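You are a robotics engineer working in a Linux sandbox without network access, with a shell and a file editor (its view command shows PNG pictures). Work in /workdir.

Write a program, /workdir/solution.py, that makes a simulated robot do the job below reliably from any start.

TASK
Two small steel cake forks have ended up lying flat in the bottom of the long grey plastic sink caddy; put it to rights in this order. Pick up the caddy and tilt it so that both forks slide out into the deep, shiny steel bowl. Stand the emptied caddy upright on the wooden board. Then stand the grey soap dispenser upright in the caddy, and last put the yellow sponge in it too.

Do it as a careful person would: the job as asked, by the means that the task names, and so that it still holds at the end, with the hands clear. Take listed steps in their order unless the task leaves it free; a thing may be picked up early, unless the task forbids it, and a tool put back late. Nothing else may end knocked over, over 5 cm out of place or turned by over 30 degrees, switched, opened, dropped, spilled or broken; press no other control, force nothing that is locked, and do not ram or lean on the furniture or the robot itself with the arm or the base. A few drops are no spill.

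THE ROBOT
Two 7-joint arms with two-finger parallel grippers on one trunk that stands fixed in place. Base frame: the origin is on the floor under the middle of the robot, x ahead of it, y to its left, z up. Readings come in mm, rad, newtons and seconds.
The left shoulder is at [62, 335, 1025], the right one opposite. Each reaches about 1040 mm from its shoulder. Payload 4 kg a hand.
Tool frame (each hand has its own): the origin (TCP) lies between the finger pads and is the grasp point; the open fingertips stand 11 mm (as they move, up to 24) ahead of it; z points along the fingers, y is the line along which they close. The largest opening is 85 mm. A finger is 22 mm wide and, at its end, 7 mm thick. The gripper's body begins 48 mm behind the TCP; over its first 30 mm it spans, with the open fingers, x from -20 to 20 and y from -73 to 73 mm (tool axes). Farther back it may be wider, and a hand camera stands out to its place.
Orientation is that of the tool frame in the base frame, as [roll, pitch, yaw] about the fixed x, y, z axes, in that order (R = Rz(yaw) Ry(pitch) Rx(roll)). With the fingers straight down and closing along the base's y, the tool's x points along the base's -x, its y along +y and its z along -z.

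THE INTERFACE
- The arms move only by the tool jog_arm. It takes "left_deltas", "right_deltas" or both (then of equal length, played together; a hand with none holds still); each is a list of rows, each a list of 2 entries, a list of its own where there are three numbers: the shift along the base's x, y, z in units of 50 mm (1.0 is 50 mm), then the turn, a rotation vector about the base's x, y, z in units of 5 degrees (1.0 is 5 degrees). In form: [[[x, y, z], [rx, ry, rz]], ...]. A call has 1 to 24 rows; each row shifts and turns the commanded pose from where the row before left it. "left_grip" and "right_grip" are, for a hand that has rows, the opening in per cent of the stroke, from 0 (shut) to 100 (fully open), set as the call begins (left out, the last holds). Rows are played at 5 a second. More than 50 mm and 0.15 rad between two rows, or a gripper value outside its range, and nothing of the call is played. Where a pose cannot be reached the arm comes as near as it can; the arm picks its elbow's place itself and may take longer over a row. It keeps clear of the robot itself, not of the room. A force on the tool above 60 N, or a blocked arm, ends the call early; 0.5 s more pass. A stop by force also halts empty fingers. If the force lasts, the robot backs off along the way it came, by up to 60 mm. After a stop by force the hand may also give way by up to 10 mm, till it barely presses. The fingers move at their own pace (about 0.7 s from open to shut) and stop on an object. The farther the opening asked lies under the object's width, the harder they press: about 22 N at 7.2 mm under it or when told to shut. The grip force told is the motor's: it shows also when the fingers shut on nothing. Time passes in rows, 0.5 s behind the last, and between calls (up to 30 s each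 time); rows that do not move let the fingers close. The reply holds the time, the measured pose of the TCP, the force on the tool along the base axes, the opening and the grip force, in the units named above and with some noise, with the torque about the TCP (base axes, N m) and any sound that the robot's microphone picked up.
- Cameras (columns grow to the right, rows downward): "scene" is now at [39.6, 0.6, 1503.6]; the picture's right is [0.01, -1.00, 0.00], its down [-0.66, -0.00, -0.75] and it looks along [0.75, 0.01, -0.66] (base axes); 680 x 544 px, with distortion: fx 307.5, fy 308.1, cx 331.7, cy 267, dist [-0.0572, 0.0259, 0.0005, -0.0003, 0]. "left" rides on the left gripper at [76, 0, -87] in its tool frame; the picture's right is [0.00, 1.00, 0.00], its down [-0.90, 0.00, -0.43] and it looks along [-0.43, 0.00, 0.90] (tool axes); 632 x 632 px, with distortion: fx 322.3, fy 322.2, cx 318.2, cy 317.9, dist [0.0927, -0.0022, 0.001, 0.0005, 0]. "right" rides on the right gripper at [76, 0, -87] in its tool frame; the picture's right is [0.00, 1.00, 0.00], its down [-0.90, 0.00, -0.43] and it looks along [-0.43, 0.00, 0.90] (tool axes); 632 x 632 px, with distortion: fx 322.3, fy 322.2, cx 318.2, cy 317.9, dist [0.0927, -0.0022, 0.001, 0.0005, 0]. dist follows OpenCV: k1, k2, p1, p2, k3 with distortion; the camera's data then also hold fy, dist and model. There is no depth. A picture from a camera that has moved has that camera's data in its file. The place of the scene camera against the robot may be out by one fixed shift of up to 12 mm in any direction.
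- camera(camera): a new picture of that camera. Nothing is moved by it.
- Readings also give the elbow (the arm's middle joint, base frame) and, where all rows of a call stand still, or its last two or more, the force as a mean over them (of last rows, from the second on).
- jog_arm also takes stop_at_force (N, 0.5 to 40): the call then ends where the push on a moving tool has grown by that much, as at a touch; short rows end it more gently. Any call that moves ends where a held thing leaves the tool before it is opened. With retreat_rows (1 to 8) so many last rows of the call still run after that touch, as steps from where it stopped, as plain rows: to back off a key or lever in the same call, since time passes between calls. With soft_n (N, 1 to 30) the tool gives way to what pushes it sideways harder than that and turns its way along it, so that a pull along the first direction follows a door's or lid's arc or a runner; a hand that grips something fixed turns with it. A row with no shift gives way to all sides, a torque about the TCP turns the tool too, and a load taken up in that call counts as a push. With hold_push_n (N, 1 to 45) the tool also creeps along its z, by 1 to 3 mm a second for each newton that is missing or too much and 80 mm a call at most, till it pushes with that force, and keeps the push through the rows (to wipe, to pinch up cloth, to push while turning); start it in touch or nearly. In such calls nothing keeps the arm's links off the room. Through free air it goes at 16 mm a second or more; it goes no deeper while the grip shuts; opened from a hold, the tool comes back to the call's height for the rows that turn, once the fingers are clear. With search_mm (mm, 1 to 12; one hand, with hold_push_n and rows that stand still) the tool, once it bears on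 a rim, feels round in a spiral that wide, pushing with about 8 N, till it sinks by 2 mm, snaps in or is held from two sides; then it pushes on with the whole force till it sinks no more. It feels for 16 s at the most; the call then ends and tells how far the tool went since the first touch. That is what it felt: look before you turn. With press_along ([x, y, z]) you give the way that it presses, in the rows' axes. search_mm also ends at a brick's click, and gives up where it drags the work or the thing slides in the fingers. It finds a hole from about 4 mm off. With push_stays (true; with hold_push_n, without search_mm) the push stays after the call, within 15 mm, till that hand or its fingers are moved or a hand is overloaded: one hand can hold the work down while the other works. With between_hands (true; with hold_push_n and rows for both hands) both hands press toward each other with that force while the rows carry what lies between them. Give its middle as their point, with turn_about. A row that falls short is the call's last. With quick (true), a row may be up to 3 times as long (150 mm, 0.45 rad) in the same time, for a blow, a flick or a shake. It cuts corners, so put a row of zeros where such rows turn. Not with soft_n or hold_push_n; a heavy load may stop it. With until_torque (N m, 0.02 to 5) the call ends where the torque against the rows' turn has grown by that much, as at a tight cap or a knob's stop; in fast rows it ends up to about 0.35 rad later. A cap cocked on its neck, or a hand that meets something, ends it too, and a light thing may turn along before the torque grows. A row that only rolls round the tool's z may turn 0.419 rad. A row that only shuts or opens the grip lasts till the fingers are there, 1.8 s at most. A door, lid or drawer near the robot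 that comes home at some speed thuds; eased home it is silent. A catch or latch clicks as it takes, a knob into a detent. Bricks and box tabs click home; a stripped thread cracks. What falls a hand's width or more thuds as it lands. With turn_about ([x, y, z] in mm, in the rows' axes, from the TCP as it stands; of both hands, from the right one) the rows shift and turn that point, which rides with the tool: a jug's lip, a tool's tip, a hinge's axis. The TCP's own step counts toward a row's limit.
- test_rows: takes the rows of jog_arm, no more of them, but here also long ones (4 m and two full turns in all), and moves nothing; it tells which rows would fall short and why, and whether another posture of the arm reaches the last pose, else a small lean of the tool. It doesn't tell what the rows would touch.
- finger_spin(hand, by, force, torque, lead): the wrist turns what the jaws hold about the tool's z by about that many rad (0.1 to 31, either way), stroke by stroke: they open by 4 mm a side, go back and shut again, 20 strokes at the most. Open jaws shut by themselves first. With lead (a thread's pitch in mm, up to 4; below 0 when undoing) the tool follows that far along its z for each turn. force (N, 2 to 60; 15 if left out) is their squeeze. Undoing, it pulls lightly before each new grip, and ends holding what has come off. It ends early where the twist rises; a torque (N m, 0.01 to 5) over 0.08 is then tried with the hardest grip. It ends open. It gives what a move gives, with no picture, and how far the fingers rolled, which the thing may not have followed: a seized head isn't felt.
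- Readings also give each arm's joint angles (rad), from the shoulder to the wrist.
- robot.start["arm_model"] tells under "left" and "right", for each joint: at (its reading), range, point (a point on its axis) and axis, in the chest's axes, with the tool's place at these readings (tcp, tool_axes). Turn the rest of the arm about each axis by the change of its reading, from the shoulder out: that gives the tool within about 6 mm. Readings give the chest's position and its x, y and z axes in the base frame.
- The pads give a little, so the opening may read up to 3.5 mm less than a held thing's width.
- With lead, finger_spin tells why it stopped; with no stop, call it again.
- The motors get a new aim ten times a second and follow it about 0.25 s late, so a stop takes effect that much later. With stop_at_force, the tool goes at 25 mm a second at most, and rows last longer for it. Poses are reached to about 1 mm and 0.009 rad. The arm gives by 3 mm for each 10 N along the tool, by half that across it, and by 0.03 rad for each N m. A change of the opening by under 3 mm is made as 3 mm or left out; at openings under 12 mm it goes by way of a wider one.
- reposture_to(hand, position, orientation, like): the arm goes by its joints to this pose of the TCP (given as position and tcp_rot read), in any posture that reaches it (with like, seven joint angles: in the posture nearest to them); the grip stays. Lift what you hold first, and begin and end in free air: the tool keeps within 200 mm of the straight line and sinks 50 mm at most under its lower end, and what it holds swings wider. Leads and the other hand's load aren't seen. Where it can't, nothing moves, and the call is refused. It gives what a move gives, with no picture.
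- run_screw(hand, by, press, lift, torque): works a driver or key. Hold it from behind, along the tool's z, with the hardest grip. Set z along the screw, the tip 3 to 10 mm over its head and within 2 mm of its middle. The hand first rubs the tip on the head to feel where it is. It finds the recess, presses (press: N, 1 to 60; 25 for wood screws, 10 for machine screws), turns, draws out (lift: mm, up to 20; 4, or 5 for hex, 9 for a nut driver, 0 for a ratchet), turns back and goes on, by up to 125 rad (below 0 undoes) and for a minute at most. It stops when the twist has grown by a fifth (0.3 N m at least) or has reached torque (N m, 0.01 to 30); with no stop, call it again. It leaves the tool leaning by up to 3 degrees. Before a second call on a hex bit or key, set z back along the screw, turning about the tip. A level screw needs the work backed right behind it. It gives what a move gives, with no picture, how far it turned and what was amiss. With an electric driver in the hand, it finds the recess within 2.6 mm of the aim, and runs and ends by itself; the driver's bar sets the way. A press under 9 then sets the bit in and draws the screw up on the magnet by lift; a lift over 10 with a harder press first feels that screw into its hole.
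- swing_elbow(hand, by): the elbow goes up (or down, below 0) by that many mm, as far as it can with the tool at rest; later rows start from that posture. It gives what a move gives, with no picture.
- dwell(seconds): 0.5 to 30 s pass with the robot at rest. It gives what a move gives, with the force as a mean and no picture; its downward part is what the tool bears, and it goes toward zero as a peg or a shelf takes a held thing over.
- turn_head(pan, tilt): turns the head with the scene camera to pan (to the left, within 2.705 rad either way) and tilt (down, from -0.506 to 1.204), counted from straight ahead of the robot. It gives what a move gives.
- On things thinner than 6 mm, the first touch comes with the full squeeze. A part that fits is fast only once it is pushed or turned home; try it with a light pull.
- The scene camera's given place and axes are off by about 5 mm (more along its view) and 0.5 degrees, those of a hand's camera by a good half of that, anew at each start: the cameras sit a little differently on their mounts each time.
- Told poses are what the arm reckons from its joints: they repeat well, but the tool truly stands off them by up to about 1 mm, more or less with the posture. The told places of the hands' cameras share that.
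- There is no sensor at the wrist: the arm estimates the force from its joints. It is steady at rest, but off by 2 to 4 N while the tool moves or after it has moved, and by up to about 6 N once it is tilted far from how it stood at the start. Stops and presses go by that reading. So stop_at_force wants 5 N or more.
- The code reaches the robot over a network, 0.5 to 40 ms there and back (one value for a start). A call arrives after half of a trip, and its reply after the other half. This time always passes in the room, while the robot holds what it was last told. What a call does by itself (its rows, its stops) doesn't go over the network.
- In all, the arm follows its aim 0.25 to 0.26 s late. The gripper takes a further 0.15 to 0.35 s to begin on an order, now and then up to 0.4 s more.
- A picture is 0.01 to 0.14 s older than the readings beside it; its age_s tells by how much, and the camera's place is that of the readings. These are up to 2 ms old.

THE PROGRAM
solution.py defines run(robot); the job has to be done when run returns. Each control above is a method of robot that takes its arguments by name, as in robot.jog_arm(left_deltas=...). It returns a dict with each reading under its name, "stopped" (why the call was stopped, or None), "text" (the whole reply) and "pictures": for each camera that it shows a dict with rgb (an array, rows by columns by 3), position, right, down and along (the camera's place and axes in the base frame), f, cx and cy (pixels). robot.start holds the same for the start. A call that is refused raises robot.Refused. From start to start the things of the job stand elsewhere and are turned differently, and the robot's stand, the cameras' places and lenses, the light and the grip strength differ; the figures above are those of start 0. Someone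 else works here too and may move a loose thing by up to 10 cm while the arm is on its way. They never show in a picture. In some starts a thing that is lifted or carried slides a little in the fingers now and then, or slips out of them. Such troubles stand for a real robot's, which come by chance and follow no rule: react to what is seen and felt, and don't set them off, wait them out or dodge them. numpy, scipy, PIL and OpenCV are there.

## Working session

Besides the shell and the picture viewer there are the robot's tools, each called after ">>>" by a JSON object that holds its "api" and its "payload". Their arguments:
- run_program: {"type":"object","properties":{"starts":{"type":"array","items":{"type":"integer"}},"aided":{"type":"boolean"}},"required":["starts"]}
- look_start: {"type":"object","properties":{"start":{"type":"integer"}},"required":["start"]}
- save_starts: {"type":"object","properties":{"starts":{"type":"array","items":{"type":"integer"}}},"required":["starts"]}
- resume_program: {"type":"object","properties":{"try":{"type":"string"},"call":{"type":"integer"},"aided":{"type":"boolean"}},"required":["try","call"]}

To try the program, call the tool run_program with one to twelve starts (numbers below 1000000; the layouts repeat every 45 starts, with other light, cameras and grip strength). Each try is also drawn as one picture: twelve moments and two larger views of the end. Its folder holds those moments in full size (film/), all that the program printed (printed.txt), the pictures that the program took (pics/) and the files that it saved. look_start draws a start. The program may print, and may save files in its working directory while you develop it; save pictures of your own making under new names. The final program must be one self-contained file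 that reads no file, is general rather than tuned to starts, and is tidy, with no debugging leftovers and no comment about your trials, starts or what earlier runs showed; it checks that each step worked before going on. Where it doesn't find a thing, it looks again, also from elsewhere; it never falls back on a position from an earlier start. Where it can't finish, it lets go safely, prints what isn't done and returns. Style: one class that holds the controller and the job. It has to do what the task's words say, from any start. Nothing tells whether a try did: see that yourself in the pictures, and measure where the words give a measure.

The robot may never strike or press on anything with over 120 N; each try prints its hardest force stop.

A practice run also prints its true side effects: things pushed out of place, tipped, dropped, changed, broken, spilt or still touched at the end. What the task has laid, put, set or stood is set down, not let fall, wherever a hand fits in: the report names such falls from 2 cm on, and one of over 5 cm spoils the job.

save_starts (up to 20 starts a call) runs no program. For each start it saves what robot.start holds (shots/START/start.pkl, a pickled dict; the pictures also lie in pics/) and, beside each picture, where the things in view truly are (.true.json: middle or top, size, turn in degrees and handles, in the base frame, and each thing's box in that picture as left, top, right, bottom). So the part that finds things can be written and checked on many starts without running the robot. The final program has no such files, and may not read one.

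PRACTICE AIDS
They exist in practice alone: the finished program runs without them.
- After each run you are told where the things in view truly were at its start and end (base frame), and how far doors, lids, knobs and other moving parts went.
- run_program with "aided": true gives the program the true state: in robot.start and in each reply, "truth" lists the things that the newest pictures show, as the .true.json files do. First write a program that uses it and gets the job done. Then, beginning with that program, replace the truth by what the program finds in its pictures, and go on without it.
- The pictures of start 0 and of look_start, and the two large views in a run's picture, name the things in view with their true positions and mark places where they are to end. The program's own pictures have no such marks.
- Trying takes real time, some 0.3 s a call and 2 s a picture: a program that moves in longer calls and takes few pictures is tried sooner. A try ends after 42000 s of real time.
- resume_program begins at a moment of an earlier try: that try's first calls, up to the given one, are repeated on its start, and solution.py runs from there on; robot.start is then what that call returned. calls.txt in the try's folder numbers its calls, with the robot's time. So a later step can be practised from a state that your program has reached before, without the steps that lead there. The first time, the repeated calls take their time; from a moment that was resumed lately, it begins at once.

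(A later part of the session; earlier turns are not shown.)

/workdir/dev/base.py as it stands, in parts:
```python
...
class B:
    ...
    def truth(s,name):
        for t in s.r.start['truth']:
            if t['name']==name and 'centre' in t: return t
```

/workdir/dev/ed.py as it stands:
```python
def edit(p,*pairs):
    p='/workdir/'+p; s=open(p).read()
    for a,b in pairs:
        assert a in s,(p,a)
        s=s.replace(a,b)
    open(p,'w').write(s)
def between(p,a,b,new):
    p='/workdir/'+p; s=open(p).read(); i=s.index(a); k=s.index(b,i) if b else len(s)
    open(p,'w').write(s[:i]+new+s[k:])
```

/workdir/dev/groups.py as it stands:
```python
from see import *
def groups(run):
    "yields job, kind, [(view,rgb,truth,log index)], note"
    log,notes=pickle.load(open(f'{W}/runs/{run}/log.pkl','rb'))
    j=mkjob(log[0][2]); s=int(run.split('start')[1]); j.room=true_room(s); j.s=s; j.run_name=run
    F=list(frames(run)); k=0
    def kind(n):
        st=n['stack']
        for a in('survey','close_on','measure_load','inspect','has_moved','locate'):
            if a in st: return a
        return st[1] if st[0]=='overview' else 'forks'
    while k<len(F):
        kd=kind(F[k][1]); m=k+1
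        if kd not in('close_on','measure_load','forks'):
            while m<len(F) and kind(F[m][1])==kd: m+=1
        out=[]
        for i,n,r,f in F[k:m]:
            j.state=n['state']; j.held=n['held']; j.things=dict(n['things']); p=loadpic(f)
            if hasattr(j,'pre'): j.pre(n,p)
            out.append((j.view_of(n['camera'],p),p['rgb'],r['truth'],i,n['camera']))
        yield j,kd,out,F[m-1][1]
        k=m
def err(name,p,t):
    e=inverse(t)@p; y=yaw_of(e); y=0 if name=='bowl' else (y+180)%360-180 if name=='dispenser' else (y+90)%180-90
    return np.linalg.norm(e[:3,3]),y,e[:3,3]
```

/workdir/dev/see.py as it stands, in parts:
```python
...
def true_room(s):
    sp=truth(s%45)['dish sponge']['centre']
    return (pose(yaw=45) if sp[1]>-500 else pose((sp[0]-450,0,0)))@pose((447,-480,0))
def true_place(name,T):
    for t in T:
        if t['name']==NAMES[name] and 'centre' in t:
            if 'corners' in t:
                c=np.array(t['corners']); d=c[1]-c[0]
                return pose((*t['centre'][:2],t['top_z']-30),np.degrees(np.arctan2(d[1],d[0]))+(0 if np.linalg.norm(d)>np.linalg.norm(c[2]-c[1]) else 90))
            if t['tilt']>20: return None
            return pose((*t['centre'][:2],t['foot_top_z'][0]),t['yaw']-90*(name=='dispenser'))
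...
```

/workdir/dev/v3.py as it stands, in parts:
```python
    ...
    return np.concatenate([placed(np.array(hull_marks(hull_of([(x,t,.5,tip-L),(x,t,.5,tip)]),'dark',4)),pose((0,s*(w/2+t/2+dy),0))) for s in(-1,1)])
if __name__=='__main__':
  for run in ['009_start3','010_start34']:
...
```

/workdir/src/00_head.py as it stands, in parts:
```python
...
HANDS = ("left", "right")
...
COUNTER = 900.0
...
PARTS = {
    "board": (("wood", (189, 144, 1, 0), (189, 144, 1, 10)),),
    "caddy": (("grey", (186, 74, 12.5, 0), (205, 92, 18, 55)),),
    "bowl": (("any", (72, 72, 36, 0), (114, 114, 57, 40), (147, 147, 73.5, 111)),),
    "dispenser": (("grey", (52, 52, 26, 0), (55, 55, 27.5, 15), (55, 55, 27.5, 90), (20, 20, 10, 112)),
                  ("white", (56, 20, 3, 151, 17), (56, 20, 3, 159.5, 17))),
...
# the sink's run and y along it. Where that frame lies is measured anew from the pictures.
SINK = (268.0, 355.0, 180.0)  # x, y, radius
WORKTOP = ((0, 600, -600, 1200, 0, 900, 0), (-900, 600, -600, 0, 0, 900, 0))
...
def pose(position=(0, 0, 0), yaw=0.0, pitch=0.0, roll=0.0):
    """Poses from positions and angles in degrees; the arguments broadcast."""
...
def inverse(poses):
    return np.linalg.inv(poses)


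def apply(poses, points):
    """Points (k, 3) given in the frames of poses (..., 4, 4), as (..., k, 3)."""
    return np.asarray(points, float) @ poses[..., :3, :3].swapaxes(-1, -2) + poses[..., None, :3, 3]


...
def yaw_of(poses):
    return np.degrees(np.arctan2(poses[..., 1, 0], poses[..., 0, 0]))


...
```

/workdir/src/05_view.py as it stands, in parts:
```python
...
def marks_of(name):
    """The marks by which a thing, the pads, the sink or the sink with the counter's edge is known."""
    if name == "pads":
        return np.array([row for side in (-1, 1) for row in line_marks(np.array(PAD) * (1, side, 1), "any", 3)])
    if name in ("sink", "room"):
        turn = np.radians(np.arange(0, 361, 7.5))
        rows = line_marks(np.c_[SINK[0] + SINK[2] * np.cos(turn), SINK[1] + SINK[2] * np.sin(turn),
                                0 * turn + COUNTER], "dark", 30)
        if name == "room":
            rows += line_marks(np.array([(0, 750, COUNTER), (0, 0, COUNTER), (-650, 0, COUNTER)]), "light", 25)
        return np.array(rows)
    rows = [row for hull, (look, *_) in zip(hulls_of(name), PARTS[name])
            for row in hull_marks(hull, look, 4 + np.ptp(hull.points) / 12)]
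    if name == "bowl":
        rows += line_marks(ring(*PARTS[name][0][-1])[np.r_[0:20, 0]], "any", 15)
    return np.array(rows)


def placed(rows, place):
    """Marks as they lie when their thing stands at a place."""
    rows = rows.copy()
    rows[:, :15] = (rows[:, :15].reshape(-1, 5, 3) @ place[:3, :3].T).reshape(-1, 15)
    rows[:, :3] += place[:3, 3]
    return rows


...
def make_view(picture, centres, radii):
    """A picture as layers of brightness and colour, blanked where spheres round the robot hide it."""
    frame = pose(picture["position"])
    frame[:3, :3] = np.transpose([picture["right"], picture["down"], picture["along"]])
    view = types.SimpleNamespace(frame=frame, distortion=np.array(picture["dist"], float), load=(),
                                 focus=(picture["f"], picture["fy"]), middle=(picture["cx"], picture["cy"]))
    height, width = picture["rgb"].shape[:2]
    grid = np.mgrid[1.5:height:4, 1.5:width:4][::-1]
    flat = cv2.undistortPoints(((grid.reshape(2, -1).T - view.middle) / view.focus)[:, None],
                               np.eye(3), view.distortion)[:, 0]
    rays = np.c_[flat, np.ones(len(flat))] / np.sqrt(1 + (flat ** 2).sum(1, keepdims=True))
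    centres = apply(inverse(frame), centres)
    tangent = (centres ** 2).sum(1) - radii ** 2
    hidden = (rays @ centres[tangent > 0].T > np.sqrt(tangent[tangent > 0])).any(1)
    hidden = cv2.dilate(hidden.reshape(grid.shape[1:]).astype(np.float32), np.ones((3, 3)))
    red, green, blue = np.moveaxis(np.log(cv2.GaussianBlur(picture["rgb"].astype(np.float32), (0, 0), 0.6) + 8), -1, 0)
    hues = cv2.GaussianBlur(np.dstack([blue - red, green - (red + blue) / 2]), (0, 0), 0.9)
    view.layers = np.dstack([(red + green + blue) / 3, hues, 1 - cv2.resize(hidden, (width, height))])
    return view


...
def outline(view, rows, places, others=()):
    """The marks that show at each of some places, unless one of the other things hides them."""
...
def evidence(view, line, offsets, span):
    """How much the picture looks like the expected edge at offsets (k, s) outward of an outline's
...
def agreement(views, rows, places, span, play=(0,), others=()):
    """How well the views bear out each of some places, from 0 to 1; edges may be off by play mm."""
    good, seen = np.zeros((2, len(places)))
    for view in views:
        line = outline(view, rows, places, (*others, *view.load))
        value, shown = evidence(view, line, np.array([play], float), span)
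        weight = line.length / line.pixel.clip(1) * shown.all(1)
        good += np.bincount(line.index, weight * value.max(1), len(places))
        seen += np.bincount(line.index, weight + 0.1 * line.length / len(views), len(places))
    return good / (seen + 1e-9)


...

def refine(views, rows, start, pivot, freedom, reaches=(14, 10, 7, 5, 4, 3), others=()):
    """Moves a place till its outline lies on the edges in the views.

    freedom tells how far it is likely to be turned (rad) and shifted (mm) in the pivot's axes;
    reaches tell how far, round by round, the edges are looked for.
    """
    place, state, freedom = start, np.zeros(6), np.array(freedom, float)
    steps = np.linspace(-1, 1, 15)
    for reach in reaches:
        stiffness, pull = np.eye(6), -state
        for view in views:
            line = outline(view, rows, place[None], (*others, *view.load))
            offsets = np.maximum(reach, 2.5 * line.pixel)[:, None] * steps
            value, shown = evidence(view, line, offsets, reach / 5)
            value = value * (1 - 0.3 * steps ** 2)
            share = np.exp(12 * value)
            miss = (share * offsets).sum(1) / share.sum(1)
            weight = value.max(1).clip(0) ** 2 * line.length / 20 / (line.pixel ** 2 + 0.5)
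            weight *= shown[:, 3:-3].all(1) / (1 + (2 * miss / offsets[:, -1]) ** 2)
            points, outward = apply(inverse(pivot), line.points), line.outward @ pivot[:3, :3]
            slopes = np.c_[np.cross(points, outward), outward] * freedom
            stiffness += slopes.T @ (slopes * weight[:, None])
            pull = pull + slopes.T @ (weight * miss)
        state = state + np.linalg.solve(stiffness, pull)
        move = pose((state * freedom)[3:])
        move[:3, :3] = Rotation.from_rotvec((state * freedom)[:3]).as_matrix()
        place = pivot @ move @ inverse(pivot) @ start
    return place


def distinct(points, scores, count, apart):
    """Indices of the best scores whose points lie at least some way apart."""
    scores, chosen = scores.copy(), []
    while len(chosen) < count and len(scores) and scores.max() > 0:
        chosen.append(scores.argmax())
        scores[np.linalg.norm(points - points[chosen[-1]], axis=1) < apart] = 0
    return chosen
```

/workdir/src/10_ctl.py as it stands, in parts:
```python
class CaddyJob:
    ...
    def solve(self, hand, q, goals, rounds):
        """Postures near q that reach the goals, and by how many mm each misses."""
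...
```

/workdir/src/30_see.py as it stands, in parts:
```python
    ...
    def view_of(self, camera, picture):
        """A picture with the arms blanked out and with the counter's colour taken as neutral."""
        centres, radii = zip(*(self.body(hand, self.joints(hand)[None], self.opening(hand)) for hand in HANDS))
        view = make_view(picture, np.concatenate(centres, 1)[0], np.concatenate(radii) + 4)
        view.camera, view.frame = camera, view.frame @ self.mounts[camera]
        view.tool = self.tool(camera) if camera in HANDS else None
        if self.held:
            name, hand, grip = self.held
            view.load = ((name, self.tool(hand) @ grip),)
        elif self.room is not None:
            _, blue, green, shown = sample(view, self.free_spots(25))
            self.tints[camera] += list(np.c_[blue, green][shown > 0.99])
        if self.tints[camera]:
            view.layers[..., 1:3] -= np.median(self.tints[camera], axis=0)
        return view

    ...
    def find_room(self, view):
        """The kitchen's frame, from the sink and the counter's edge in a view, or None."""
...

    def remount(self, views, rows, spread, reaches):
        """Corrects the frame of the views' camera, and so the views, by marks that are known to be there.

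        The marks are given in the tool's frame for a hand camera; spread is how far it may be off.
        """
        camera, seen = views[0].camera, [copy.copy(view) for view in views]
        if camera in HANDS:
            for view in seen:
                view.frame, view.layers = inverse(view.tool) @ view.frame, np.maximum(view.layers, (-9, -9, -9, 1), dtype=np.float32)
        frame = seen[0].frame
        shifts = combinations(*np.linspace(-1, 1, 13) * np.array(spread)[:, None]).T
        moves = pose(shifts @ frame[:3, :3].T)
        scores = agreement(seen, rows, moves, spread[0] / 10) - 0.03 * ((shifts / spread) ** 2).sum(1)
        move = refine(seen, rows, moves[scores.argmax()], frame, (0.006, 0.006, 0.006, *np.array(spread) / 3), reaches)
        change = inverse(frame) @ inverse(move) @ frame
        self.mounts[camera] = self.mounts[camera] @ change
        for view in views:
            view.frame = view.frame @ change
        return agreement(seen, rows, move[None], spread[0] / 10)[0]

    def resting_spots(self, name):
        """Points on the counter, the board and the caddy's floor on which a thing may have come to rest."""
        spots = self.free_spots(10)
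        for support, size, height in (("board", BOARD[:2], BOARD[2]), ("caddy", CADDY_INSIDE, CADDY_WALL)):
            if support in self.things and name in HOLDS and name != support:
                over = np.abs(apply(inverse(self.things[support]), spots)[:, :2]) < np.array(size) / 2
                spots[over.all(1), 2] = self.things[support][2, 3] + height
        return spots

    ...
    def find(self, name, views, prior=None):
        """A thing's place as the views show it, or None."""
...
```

```bash
cd /workdir/dev; export OMP_NUM_THREADS=1; python3 - <<'EOF'
from ed import *
between('src/00_head.py','PAD = (','# The ways in which','''PAD = ((-10.8, 42.3, -16.4), (-10.8, 42.3, 11.3), (9.1, 42.3, 10.3), (9.1, 50, 10.3), (9.1, 50, -24.2),
       (9.1, 44.9, -24.2), (9.1, 44.9, 10.3))
''')
EOF
cat > t_survey.py <<'EOF'
from groups import *
def surveyed(run):
    G=groups(run); j,kd,out,n=next(G); assert kd=='survey'
    views=[o[0] for o in out[1:]]; head=out[0][0]; j.things={}; j.info={}
    for h in HANDS: j.remount([v for v in views if v.camera==h],marks_of('pads'),(8,8,12),(1.5,1.2,1,1))
    r0=j.find_room(head); j.room=refine(views,marks_of('room'),r0,r0,(0,0,.02,15,15,0),(25,18,12,8,5,4))
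    for name in PARTS:
        p=j.find(name,views); j.info[name]=j.dbg
        if p is not None: j.things[name]=p
    rows=np.concatenate([placed(marks_of(k),p) for k,p in j.things.items()]+[placed(marks_of('room'),j.room)])
    j.hs=j.remount([head],rows,(24,24,30),(8,6,5,4,4))
    return j,G,out
if __name__=='__main__':
  for run in RUNS[int(sys.argv[1])::2]:
    t=time.time(); j,G,out=surveyed(run); T=list(truth(j.s%45).values()); e=inverse(true_room(j.s))@j.room
    L=f'{run[4:]:8s} {e[0,3]:3.0f} {e[1,3]:3.0f} {yaw_of(e):4.1f}'; H=[]
    for name in PARTS:
        P,S=j.info[name]; C=apply(P,[(0,0,15)])[:,0]; far=np.linalg.norm(C-C[S.argmax()],axis=1)>45; tp=true_place(name,T)
        d,y,_=err(name,j.things[name],tp)
        L+=f' |{d:5.1f} {y:4.0f} {S.max():.2f} {S[far].max(initial=0):.2f}'
        H.append(err(name,refine([out[0][0]],marks_of(name),tp,pose(tp[:3,3]),(0,0,.1,20,20,0)),tp)[0])
    print(L,f'| {j.hs:.2f}',np.round(H).astype(int),flush=True)
EOF
(python t_survey.py 0 > /tmp/a.txt 2>&1 & python t_survey.py 1 > /tmp/b.txt 2>&1; wait); cat /tmp/a.txt /tmp/b.txt
```

```text
start0     3  -8  0.1 |  1.1   -1 0.81 0.00 |  1.0   -1 0.68 0.34 |  1.9    0 0.84 0.49 |  1.2   -2 0.65 0.43 |  2.0  -89 0.74 0.00 | 0.53 [3 4 4 8 3]
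start16   -0  -3 -0.2 |  1.4    0 0.76 0.00 |  1.3    0 0.76 0.00 |  1.3    0 0.85 0.50 |  2.3    2 0.57 0.36 |  1.6    1 0.74 0.00 | 0.57 [2 3 3 5 1]
start30    2  -8 -0.0 |  1.1    0 0.79 0.00 |  0.4   -0 0.72 0.35 |  1.8    0 0.87 0.52 |  0.5  -34 0.50 0.39 |  1.8   -0 0.78 0.00 | 0.44 [1 0 4 6 5]
start15   -3  -7 -0.1 |  0.9   -0 0.79 0.00 |  1.7    0 0.63 0.39 |  2.0    0 0.85 0.53 |  2.4   -3 0.68 0.37 |  1.8   -0 0.77 0.00 | 0.55 [1 2 5 5 1]
start22    1 -10 -0.1 |  2.1   -1 0.80 0.00 |  2.8   -1 0.70 0.00 |  2.7    0 0.86 0.57 |  2.4  -48 0.55 0.44 |  1.1    1 0.79 0.00 | 0.48 [ 2  9  9 11  2]
start3     5  -7  0.2 |  3.6    0 0.79 0.00 |  3.7    1 0.69 0.43 |  4.8    0 0.88 0.52 |  3.0 -168 0.58 0.50 |  5.1   90 0.74 0.00 | 0.45 [ 3  7  7 13  4]
start34    2  -9  0.0 |  0.6   -1 0.78 0.00 |  0.6   -0 0.76 0.37 |  1.3    0 0.89 0.00 |  1.7   84 0.62 0.45 |  0.5  -90 0.80 0.00 | 0.49 [0 2 1 9 2]
start10   -5   1 -1.0 |  2.4   -0 0.76 0.00 |  1.9   -0 0.68 0.36 |  0.6    0 0.83 0.56 |  0.2   -1 0.67 0.46 |  2.8  -89 0.73 0.00 | 0.49 [2 4 3 8 3]
start15   -4  -6 -0.1 |  1.0   -1 0.79 0.00 |  1.6   -0 0.63 0.39 |  1.8    0 0.84 0.55 |  2.7   -3 0.69 0.39 |  1.6   -1 0.76 0.00 | 0.55 [1 2 5 6 1]
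start2    -1  -8 -0.1 |  1.4    0 0.76 0.00 |  1.1   -1 0.70 0.34 |  2.0    0 0.87 0.00 |  0.8    6 0.67 0.35 |  1.5   -0 0.70 0.00 | 0.52 [1 2 4 6 1]
start5     4  -6  0.3 |  3.6   -0 0.80 0.00 |  3.6   -0 0.66 0.38 |  2.4    0 0.84 0.54 |  3.1    0 0.64 0.38 |  4.4  -89 0.77 0.00 | 0.52 [3 3 5 5 3]
start76    2  -0 -0.4 |  0.6   -0 0.80 0.00 |  1.8   -0 0.72 0.42 |  1.8    0 0.88 0.52 |  2.9  -92 0.60 0.42 |  0.4   90 0.77 0.00 | 0.49 [1 3 3 8 2]
start1     1  -8 -0.0 |  1.5    0 0.78 0.00 |  1.6    0 0.70 0.00 |  3.1    0 0.87 0.56 |  0.7 -125 0.54 0.37 |  1.2   89 0.74 0.00 | 0.52 [3 5 4 8 3]
start19    3  -6  0.2 |  3.6   -0 0.78 0.00 |  5.8    3 0.65 0.37 |  3.2    0 0.82 0.58 |  4.8    8 0.53 0.36 |  5.6    1 0.73 0.00 | 0.55 [3 6 3 6 4]
start8     6  -7  0.3 |  1.3   -1 0.79 0.00 |  2.1   -1 0.69 0.00 |  1.9    0 0.86 0.53 |  2.8    4 0.69 0.38 |  2.5   89 0.76 0.00 | 0.56 [ 3  3  2 11  2]
start2    -0  -8 -0.0 |  1.0    0 0.77 0.00 |  0.4   -0 0.70 0.34 |  2.1    0 0.86 0.54 |  1.0    6 0.67 0.35 |  1.2    1 0.75 0.00 | 0.52 [1 2 5 6 1]
start27   -0  -9 -0.0 |  1.2   -0 0.79 0.00 |  0.7   -0 0.69 0.41 |  4.3    0 0.85 0.00 |  1.2    1 0.58 0.47 |  0.7   -0 0.76 0.00 | 0.56 [2 3 7 5 1]
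start31    4 -10  0.0 |  1.7   -0 0.79 0.00 |  3.5   -0 0.71 0.42 |  1.6    0 0.89 0.52 |  2.4 -155 0.55 0.41 |  2.3    0 0.76 0.00 | 0.48 [3 6 2 8 3]
start7    -1  -8 -0.0 |  2.5    0 0.79 0.00 |  3.2   -0 0.71 0.35 |  3.9    0 0.84 0.52 |  2.7   -1 0.62 0.34 |  3.6    1 0.78 0.00 | 0.52 [2 3 4 4 2]
start13    2  -9  0.0 |  1.2    0 0.80 0.00 |  2.1   -1 0.69 0.28 |  3.3    0 0.85 0.52 |  3.9  -70 0.60 0.39 |  1.5    1 0.75 0.00 | 0.53 [3 6 5 7 3]
start18    1  -7  0.1 |  0.1    0 0.79 0.00 |  0.8   -0 0.72 0.00 |  1.7    0 0.85 0.49 |  2.9   -0 0.67 0.41 |  1.1    0 0.77 0.00 | 0.58 [2 3 5 9 1]
start34    2  -9  0.0 |  0.5   -1 0.78 0.00 |  0.5   -0 0.76 0.37 |  1.4    0 0.90 0.52 |  1.9   30 0.61 0.43 |  0.4   -0 0.81 0.00 | 0.50 [ 0  2  1 10  2]
start7    -1  -9  0.0 |  3.1    0 0.80 0.00 |  2.9   -0 0.72 0.35 |  3.7    0 0.85 0.46 |  2.5   -1 0.61 0.35 |  3.2    1 0.78 0.00 | 0.51 [2 3 4 4 2]
start9     3  -7  0.2 |  0.9   -0 0.81 0.00 |  1.4   -0 0.74 0.44 |  2.0    0 0.85 0.55 |  3.1   -5 0.67 0.45 |  2.1    0 0.77 0.00 | 0.54 [2 6 3 5 2]
```

```bash
cd /workdir/dev; export OMP_NUM_THREADS=1; cat > t_roomfit.py <<'EOF'
from groups import *
R=marks_of('room'); parts={'sink':R[:len(marks_of('sink'))]}; E=R[len(marks_of('sink')):]; parts['left']=E[E[:,1]>1]; parts['right']=E[E[:,1]<=1]; A={k:[] for k in parts}; rad=[]
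for run in RUNS[::2]:
    j,kd,out,n=next(groups(run)); views=[o[0] for o in out[1:]]
    for h in HANDS: j.remount([v for v in views if v.camera==h],marks_of('pads'),(8,8,12),(1.5,1.2,1,1))
    for k,r in parts.items():
        e=inverse(j.room)@refine(views,r,j.room,j.room,(0,0,0,15,15,0),(18,12,8,5,4)); A[k].append(e[:2,3])
for k in A: print(k,np.round(A[k]).astype(int).tolist())
EOF
python t_roomfit.py
```

```text
sink [[-3, -6], [-4, -6], [-4, -7], [-3, -7], [-5, -10], [-2, -7], [-3, -8], [-2, -3], [-3, -7], [-5, -7], [-3, -4], [0, -9]]
left [[4, 0], [2, 0], [4, 0], [4, 0], [3, 0], [5, 0], [4, 0], [5, 0], [4, 0], [1, 0], [5, 0], [5, 0]]
right [[0, -7], [0, -7], [0, -3], [0, -8], [0, -10], [0, -9], [0, -9], [0, -5], [0, -8], [0, -7], [0, -8], [0, -9]]
```

```bash
cd /workdir/dev; export OMP_NUM_THREADS=1; python3 - <<'EOF'
from ed import *
edit('src/00_head.py',('SINK = (268.0, 355.0, 180.0)','SINK = (265.0, 348.0, 180.0)'))
edit('src/05_view.py',('[(0, 750, COUNTER), (0, 0, COUNTER), (-650, 0, COUNTER)]','[(4, 750, COUNTER), (4, -8, COUNTER), (-650, -8, COUNTER)]'),
 (', load=(),\n',',\n'),('outline(view, rows, places, (*others, *view.load))','outline(view, rows, places, others)'),
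 ('outline(view, rows, place[None], (*others, *view.load))','outline(view, rows, place[None], others)'))
between('src/05_view.py','def refine(','def distinct(','''def moved(place, pivot, steps):
    """A place after each of some steps: turns (rad) and shifts (mm) in the axes of a pivot."""
    moves = pose(steps[..., 3:])
    moves[..., :3, :3] = Rotation.from_rotvec(steps[..., :3]).as_matrix()
    return pivot @ moves @ inverse(pivot) @ place


def refine(views, rows, start, pivot, freedom, reaches=(14, 10, 7, 5, 4, 3), others=()):
    """Moves a place till its outline lies on the edges in the views.

    freedom tells how far it is likely to be turned and shifted in the pivot's axes; reaches tell
    how far, round by round, the edges are looked for. No view is trusted to more than a pixel.
    """
    place, state, freedom = start, np.zeros(6), np.array(freedom, float)
    steps = np.linspace(-1, 1, 15)
    for reach in reaches:
        stiffness, pull = np.eye(6), -state
        for view in views:
            line = outline(view, rows, place[None], others)
            offsets = np.maximum(reach, 2.5 * line.pixel)[:, None] * steps
            value, shown = evidence(view, line, offsets, reach / 5)
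            value = value * (1 - 0.3 * steps ** 2)
            share = np.exp(12 * value)
            miss = (share * offsets).sum(1) / share.sum(1)
            weight = value.max(1).clip(0) ** 2 * line.length / line.pixel / 5
            weight *= shown[:, 3:-3].all(1) / (1 + (2 * miss / offsets[:, -1]) ** 2)
            weight /= (1 + weight.sum() / 2) * line.pixel ** 2
            points, outward = apply(inverse(pivot), line.points), line.outward @ pivot[:3, :3]
            slopes = np.c_[np.cross(points, outward), outward] * freedom
            stiffness += slopes.T @ (slopes * weight[:, None])
            pull = pull + slopes.T @ (weight * miss)
        state = state + np.linalg.solve(stiffness, pull)
        place = moved(start, pivot, state * freedom)
    return place


def search(views, rows, start, pivot, freedom, span):
    """Like refine, for a place whose edges may lie many times span mm off, among other edges."""
    tries = np.r_[np.zeros((1, 6)), np.random.default_rng(0).normal(size=(3000, 6)) * 1.3] * np.sign(freedom)
    places = moved(start, pivot, tries * freedom)
    scores = agreement(views, rows, places, span) - 0.004 * (tries ** 2).sum(1)
    return refine(views, rows, places[scores.argmax()], pivot, freedom, span * np.array([3, 2.5, 2, 1.5]))


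''')
between('src/30_see.py','    def remount(','    def resting_spots(','''    def remount(self, views, move):
        """Corrects a camera's frame and its views, in which everything showed moved by that much."""
        change = inverse(move)
        self.mounts[views[0].camera] = self.mounts[views[0].camera] @ change
        for view in views:
            view.frame = view.frame @ change

    def calibrate_hand(self, views):
        """Measures how a hand's camera sits, by the open fingers in its views."""
        bare = [copy.copy(view) for view in views]
        for view in bare:
            view.frame, view.layers = pose(), np.maximum(view.layers, np.float32((-9, -9, -9, 1)))
        pads = placed(marks_of("pads"), inverse(views[0].frame) @ views[0].tool)
        self.remount(views, search(bare, pads, pose(), pose(), (0.004, 0.004, 0.004, 2.5, 2.5, 3.7), 0.7))

    def calibrate_head(self, view):
        """Measures how the head's camera sits, by all that the hands' cameras have found."""
        known = {**self.things, "room": self.room}
        rows = np.concatenate([placed(marks_of(name), place) for name, place in known.items()])
        move = search([view], rows, pose(), view.frame, (0.008, 0.008, 0.008, 8, 8, 10), 3)
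        self.remount([view], inverse(view.frame) @ move @ view.frame)

''')
edit('src/30_see.py',('''        if self.held:
            name, hand, grip = self.held
            view.load = ((name, self.tool(hand) @ grip),)
        elif self.room is not None:''','''        if self.room is not None and not self.held:'''))
open('/workdir/src/30_see.py','a').write('''
    def measure_load(self, views):
        """The held thing's pose in the tool frame; it can slide and turn between the pads."""
        name, hand, grip = self.held
        tool = self.tool(hand)
        place = search(views, marks_of(name), tool @ grip, tool, (0.01, 0.1, 0.01, 8, 1.5, 8), 1.5)
        return inverse(tool) @ place
''')
edit('dev/t_survey.py',("j.remount([v for v in views if v.camera==h],marks_of('pads'),(8,8,12),(1.5,1.2,1,1))","j.calibrate_hand([v for v in views if v.camera==h])"),
("""    rows=np.concatenate([placed(marks_of(k),p) for k,p in j.things.items()]+[placed(marks_of('room'),j.room)])
    j.hs=j.remount([head],rows,(24,24,30),(8,6,5,4,4))""","    j.calibrate_head(head); j.hs=0"))
EOF
(python t_survey.py 0 > /tmp/a.txt 2>&1 & python t_survey.py 1 > /tmp/b.txt 2>&1; wait); cat /tmp/a.txt /tmp/b.txt
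```

```text
start0     2   1  0.1 |  2.1   -1 0.80 0.00 |  2.6   -1 0.68 0.00 |  3.0    0 0.84 0.49 |  3.6   -3 0.63 0.36 |  2.5   -0 0.78 0.00 | 0.00 [5 5 5 4 5]
start16   -2  -2 -0.1 |  1.8    0 0.76 0.00 |  1.8    0 0.76 0.39 |  2.1    0 0.84 0.51 |  0.2 -117 0.55 0.37 |  1.7    1 0.74 0.00 | 0.00 [3 4 5 5 3]
start30   -1  -1 -0.1 |  0.0    0 0.79 0.00 |  1.2   -0 0.71 0.34 |  1.6    0 0.87 0.54 |  1.1  -30 0.52 0.36 |  0.6   -0 0.78 0.00 | 0.00 [2 0 3 3 6]
start15   -0  -1 -0.0 |  1.6   -1 0.78 0.00 |  2.1   -0 0.62 0.40 |  1.4    0 0.85 0.57 |  2.8   -1 0.68 0.34 |  1.3   -1 0.74 0.00 | 0.00 [4 2 3 2 1]
start22    1  -1 -0.1 |  2.4   -1 0.80 0.00 |  6.0    1 0.70 0.00 |  2.9    0 0.86 0.56 |  3.6  -25 0.54 0.48 |  3.5    0 0.79 0.00 | 0.00 [4 6 8 4 2]
start3     1   1  0.1 |  4.0    0 0.79 0.00 |  4.4    0 0.69 0.43 |  4.2    0 0.89 0.53 |  3.3  159 0.59 0.47 |  4.8    0 0.77 0.00 | 0.00 [3 4 5 3 5]
start34   -2  -2 -0.2 |  1.3   -1 0.78 0.00 |  1.0   -0 0.76 0.38 |  1.2    0 0.89 0.48 |  2.4   54 0.61 0.40 |  0.9   -0 0.81 0.00 | 0.00 [0 3 1 4 1]
start10    1   2  0.1 |  2.8   -0 0.77 0.00 |  3.1   -0 0.69 0.38 |  1.3    0 0.84 0.56 |  0.5   -1 0.67 0.43 |  1.4    0 0.73 0.00 | 0.00 [4 3 4 3 2]
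start15   -0  -1  0.0 |  1.1   -0 0.79 0.00 |  3.0    0 0.64 0.40 |  1.4    0 0.84 0.54 |  3.5   -2 0.68 0.34 |  2.4   -0 0.76 0.00 | 0.00 [4 2 4 3 2]
start2    -2  -1 -0.1 |  1.2    0 0.78 0.00 |  1.2   -1 0.71 0.35 |  2.2    0 0.87 0.51 |  0.8    6 0.67 0.35 |  1.1   -0 0.71 0.00 | 0.00 [3 4 5 4 4]
start5     2   0  0.2 |  2.6   -0 0.80 0.00 |  3.8   -0 0.66 0.40 |  1.4    0 0.83 0.54 |  3.2   -0 0.64 0.39 |  3.8   -0 0.78 0.00 | 0.00 [3 4 3 5 3]
start76    0   0 -0.1 |  2.4   -0 0.80 0.00 |  1.4   -0 0.72 0.00 |  3.6    0 0.89 0.52 |  1.8 -152 0.63 0.41 |  2.9    0 0.78 0.00 | 0.00 [1 3 3 2 2]
start1    -2  -2 -0.3 |  1.4   -0 0.78 0.00 |  1.8   -0 0.71 0.40 |  2.4    0 0.86 0.57 |  5.7   15 0.54 0.34 |  2.3    0 0.75 0.00 | 0.00 [3 3 5 6 4]
start19    4   1  0.3 |  4.5   -0 0.78 0.00 |  6.9    3 0.60 0.33 |  4.0    0 0.81 0.54 |  6.2    3 0.57 0.36 |  6.8    0 0.71 0.00 | 0.00 [4 4 4 2 4]
start8     1   1 -0.0 |  2.6   -1 0.80 0.00 |  1.2   -1 0.68 0.00 |  2.3    0 0.86 0.53 |  1.1    4 0.69 0.34 |  1.5   -0 0.77 0.00 | 0.00 [3 1 0 2 2]
start2    -2  -1 -0.1 |  0.7    0 0.78 0.00 |  0.8   -1 0.70 0.00 |  2.3    0 0.88 0.49 |  0.4    5 0.66 0.35 |  0.9    1 0.75 0.00 | 0.00 [3 2 4 3 2]
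start27   -2  -3 -0.1 |  1.1   -0 0.79 0.00 |  3.2   -1 0.68 0.39 |  5.2    0 0.84 0.53 |  2.3   -1 0.58 0.47 |  1.1    0 0.77 0.00 | 0.00 [3 4 7 4 3]
start31    0  -2 -0.2 |  0.5   -0 0.78 0.00 |  2.7   -0 0.71 0.39 |  2.2    0 0.89 0.52 |  2.6 -121 0.56 0.39 |  1.9    0 0.76 0.00 | 0.00 [3 3 2 3 3]
start7    -8  -2 -0.3 |  2.7   -0 0.75 0.00 |  1.9   -1 0.61 0.00 |  4.9    0 0.84 0.00 |  3.9   -1 0.57 0.36 |  2.9  -88 0.72 0.00 | 0.00 [2 3 5 3 2]
start13    2  -1 -0.0 |  1.0    0 0.80 0.00 |  1.8   -1 0.69 0.36 |  2.4    0 0.84 0.52 |  2.7   -6 0.63 0.36 |  1.2    1 0.75 0.00 | 0.00 [3 5 3 5 1]
start18   -1   0  0.1 |  1.2    0 0.79 0.00 |  1.2   -0 0.72 0.00 |  1.5    0 0.86 0.45 |  4.3    0 0.66 0.38 |  1.8   -0 0.75 0.00 | 0.00 [2 3 4 7 1]
start34   -2  -2 -0.2 |  1.1   -1 0.78 0.00 |  1.0   -0 0.76 0.38 |  0.9    0 0.89 0.49 |  2.9   53 0.61 0.42 |  0.9   -0 0.81 0.00 | 0.00 [0 3 1 4 1]
start7    -6  -3 -0.1 |  0.4    0 0.71 0.00 |  1.7   -1 0.57 0.27 |  4.3    0 0.83 0.44 |  2.8   -1 0.58 0.32 |  1.5  -87 0.62 0.00 | 0.00 [3 4 4 3 2]
start9     3  -0  0.1 |  2.0   -0 0.81 0.00 |  1.7   -0 0.71 0.43 |  2.4    0 0.85 0.53 |  3.4   -2 0.66 0.41 |  2.8    0 0.77 0.00 | 0.00 [3 5 4 3 2]
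```

```bash
cd /workdir/dev; export OMP_NUM_THREADS=1; python3 - <<'EOF'
from ed import *
edit('src/05_view.py',('(1 + weight.sum() / 2)','(1 + weight.sum() / 8)'),('No view is trusted to more than a pixel.','No view is trusted beyond half a pixel.'))
between('src/05_view.py','def search(','def distinct(','''def search(views, rows, start, pivot, freedom, span):
    """Like refine, for a place whose edges may lie many times span mm off, among other edges."""
    random, best = np.random.default_rng(0), np.zeros((1, 6))
    for count, spread in ((2400, 1.5), (600, 0.4), (300, 0.15)):
        tries = random.normal(size=(count // len(best), *best.shape)) * spread * np.sign(freedom) + best
        tries = np.r_[best, tries.reshape(-1, 6)]
        scores = agreement(views, rows, moved(start, pivot, tries * freedom), span) - 0.004 * (tries ** 2).sum(1)
        best = tries[np.argsort(-scores)[:10]]
    return refine(views, rows, moved(start, pivot, best[0] * freedom), pivot, freedom, (2 * span,) * 3)


''')
EOF
(python t_survey.py 0 > /tmp/a.txt 2>&1 & python t_survey.py 1 > /tmp/b.txt 2>&1; wait); cat /tmp/a.txt /tmp/b.txt
```

```text
start0     1   1  0.1 |  2.1   -1 0.80 0.00 |  1.9   -1 0.69 0.00 |  2.9    0 0.83 0.50 |  1.0   -2 0.66 0.36 |  1.7    0 0.76 0.00 | 0.00 [3 4 3 3 3]
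start16   -1  -2  0.0 |  2.2    0 0.77 0.00 |  2.2    0 0.76 0.00 |  1.7    0 0.84 0.51 |  2.5 -114 0.56 0.36 |  2.3    1 0.74 0.00 | 0.00 [3 4 5 4 2]
start30   -2  -1 -0.1 |  0.5    0 0.79 0.00 |  0.3   -0 0.71 0.34 |  2.2    0 0.87 0.51 |  0.2  -32 0.52 0.39 |  0.4    0 0.78 0.00 | 0.00 [2 0 3 3 5]
start15    0  -1  0.1 |  0.9   -1 0.78 0.00 |  2.7    0 0.62 0.39 |  1.8    0 0.85 0.56 |  3.1   -2 0.68 0.35 |  2.5   -1 0.75 0.00 | 0.00 [4 3 4 3 2]
start22   -3  -3 -0.2 |  1.7   -0 0.80 0.00 |  3.6   -0 0.70 0.00 |  3.2    0 0.86 0.59 |  0.7 -120 0.57 0.41 |  0.8    1 0.79 0.00 | 0.00 [4 8 8 5 2]
start3     2  -1  0.2 |  3.4    0 0.80 0.00 |  3.4    0 0.68 0.43 |  4.4    0 0.89 0.53 |  2.7 -139 0.58 0.50 |  4.6    0 0.78 0.00 | 0.00 [4 6 6 4 4]
start34   -2  -1 -0.2 |  0.9   -1 0.77 0.00 |  0.4   -0 0.76 0.38 |  1.8    0 0.88 0.00 |  2.1   78 0.61 0.46 |  1.0    0 0.81 0.00 | 0.00 [0 2 0 4 2]
start10    2   2  0.1 |  2.2    0 0.77 0.00 |  2.4   -0 0.69 0.38 |  1.1    0 0.84 0.56 |  0.5   -1 0.67 0.44 |  1.3    1 0.76 0.00 | 0.00 [2 2 4 1 1]
start15   -0  -1  0.1 |  1.4   -1 0.78 0.00 |  2.6    0 0.62 0.39 |  1.7    0 0.84 0.55 |  3.2   -2 0.69 0.35 |  2.1   -1 0.74 0.00 | 0.00 [4 4 4 5 2]
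start2    -3  -1 -0.1 |  0.8    0 0.77 0.00 |  1.4   -1 0.71 0.35 |  2.4    0 0.87 0.51 |  1.2    3 0.67 0.32 |  1.0   -0 0.71 0.00 | 0.00 [3 4 5 4 3]
start5     2   0  0.1 |  2.4   -0 0.80 0.00 |  3.0   -0 0.66 0.40 |  1.5    0 0.81 0.55 |  2.5    0 0.63 0.40 |  3.1    0 0.78 0.00 | 0.00 [3 3 3 4 3]
start76    0  -2 -0.0 |  1.1   -0 0.81 0.00 |  1.2   -0 0.72 0.00 |  2.5    0 0.88 0.52 |  2.3 -117 0.63 0.41 |  0.9   -0 0.78 0.00 | 0.00 [2 4 2 3 1]
start1    -4  -1 -0.4 |  2.4   -0 0.79 0.00 |  2.4   -0 0.70 0.42 |  3.5    0 0.87 0.59 |  1.5  -58 0.56 0.35 |  2.7    0 0.75 0.00 | 0.00 [2 3 4 5 3]
start19    1   1  0.1 |  2.0   -0 0.78 0.00 |  2.8    1 0.65 0.00 |  2.8    0 0.82 0.56 |  3.0    3 0.54 0.30 |  3.6    1 0.73 0.00 | 0.00 [3 5 3 2 3]
start8     3   0  0.3 |  1.4   -0 0.75 0.00 |  1.6   -1 0.67 0.00 |  2.9    0 0.86 0.52 |  1.9    6 0.69 0.31 |  2.4   89 0.70 0.00 | 0.00 [4 3 1 7 3]
start2    -3  -0 -0.1 |  1.4    0 0.78 0.00 |  0.5   -1 0.71 0.00 |  1.6    0 0.87 0.54 |  2.1    4 0.66 0.36 |  1.0    1 0.76 0.00 | 0.00 [2 3 4 3 1]
start27   -1  -2 -0.1 |  1.3   -1 0.78 0.00 |  1.8   -0 0.68 0.40 |  4.8    0 0.84 0.48 |  1.6   -0 0.58 0.46 |  0.9   -0 0.76 0.00 | 0.00 [2 4 8 5 2]
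start31   -0  -3 -0.1 |  0.9   -0 0.80 0.00 |  2.0   -0 0.71 0.40 |  2.1    0 0.90 0.53 |  1.6 -116 0.59 0.42 |  1.3    0 0.76 0.00 | 0.00 [3 5 1 2 3]
start7    -3  -1  0.0 |  2.6    0 0.79 0.33 |  1.8   -0 0.72 0.32 |  4.0    0 0.85 0.45 |  2.2   -1 0.63 0.36 |  2.5    1 0.78 0.00 | 0.00 [1 3 4 4 1]
start13   -0  -2 -0.1 |  0.5    0 0.80 0.00 |  1.0   -1 0.69 0.37 |  3.1    0 0.85 0.53 |  2.7   -2 0.62 0.42 |  1.3    1 0.75 0.00 | 0.00 [3 6 4 4 3]
start18   -1   0  0.0 |  0.9    0 0.79 0.00 |  0.4   -0 0.71 0.00 |  1.5    0 0.85 0.46 |  2.6   -1 0.66 0.39 |  1.6    0 0.78 0.00 | 0.00 [3 3 4 6 1]
start34   -1  -1 -0.1 |  1.6   -1 0.78 0.00 |  0.4   -0 0.76 0.38 |  1.6    0 0.88 0.50 |  2.2   88 0.62 0.40 |  1.1    0 0.81 0.00 | 0.00 [0 2 1 4 1]
start7    -4  -2 -0.1 |  2.8   -0 0.80 0.00 |  2.2   -1 0.72 0.32 |  3.4    0 0.84 0.00 |  2.0   -1 0.63 0.37 |  2.6    1 0.78 0.00 | 0.00 [3 3 3 4 2]
start9     2  -1  0.1 |  0.7   -0 0.81 0.00 |  0.9   -0 0.73 0.45 |  1.7    0 0.85 0.53 |  2.5   -3 0.67 0.43 |  1.8    1 0.78 0.00 | 0.00 [3 6 4 3 3]
```

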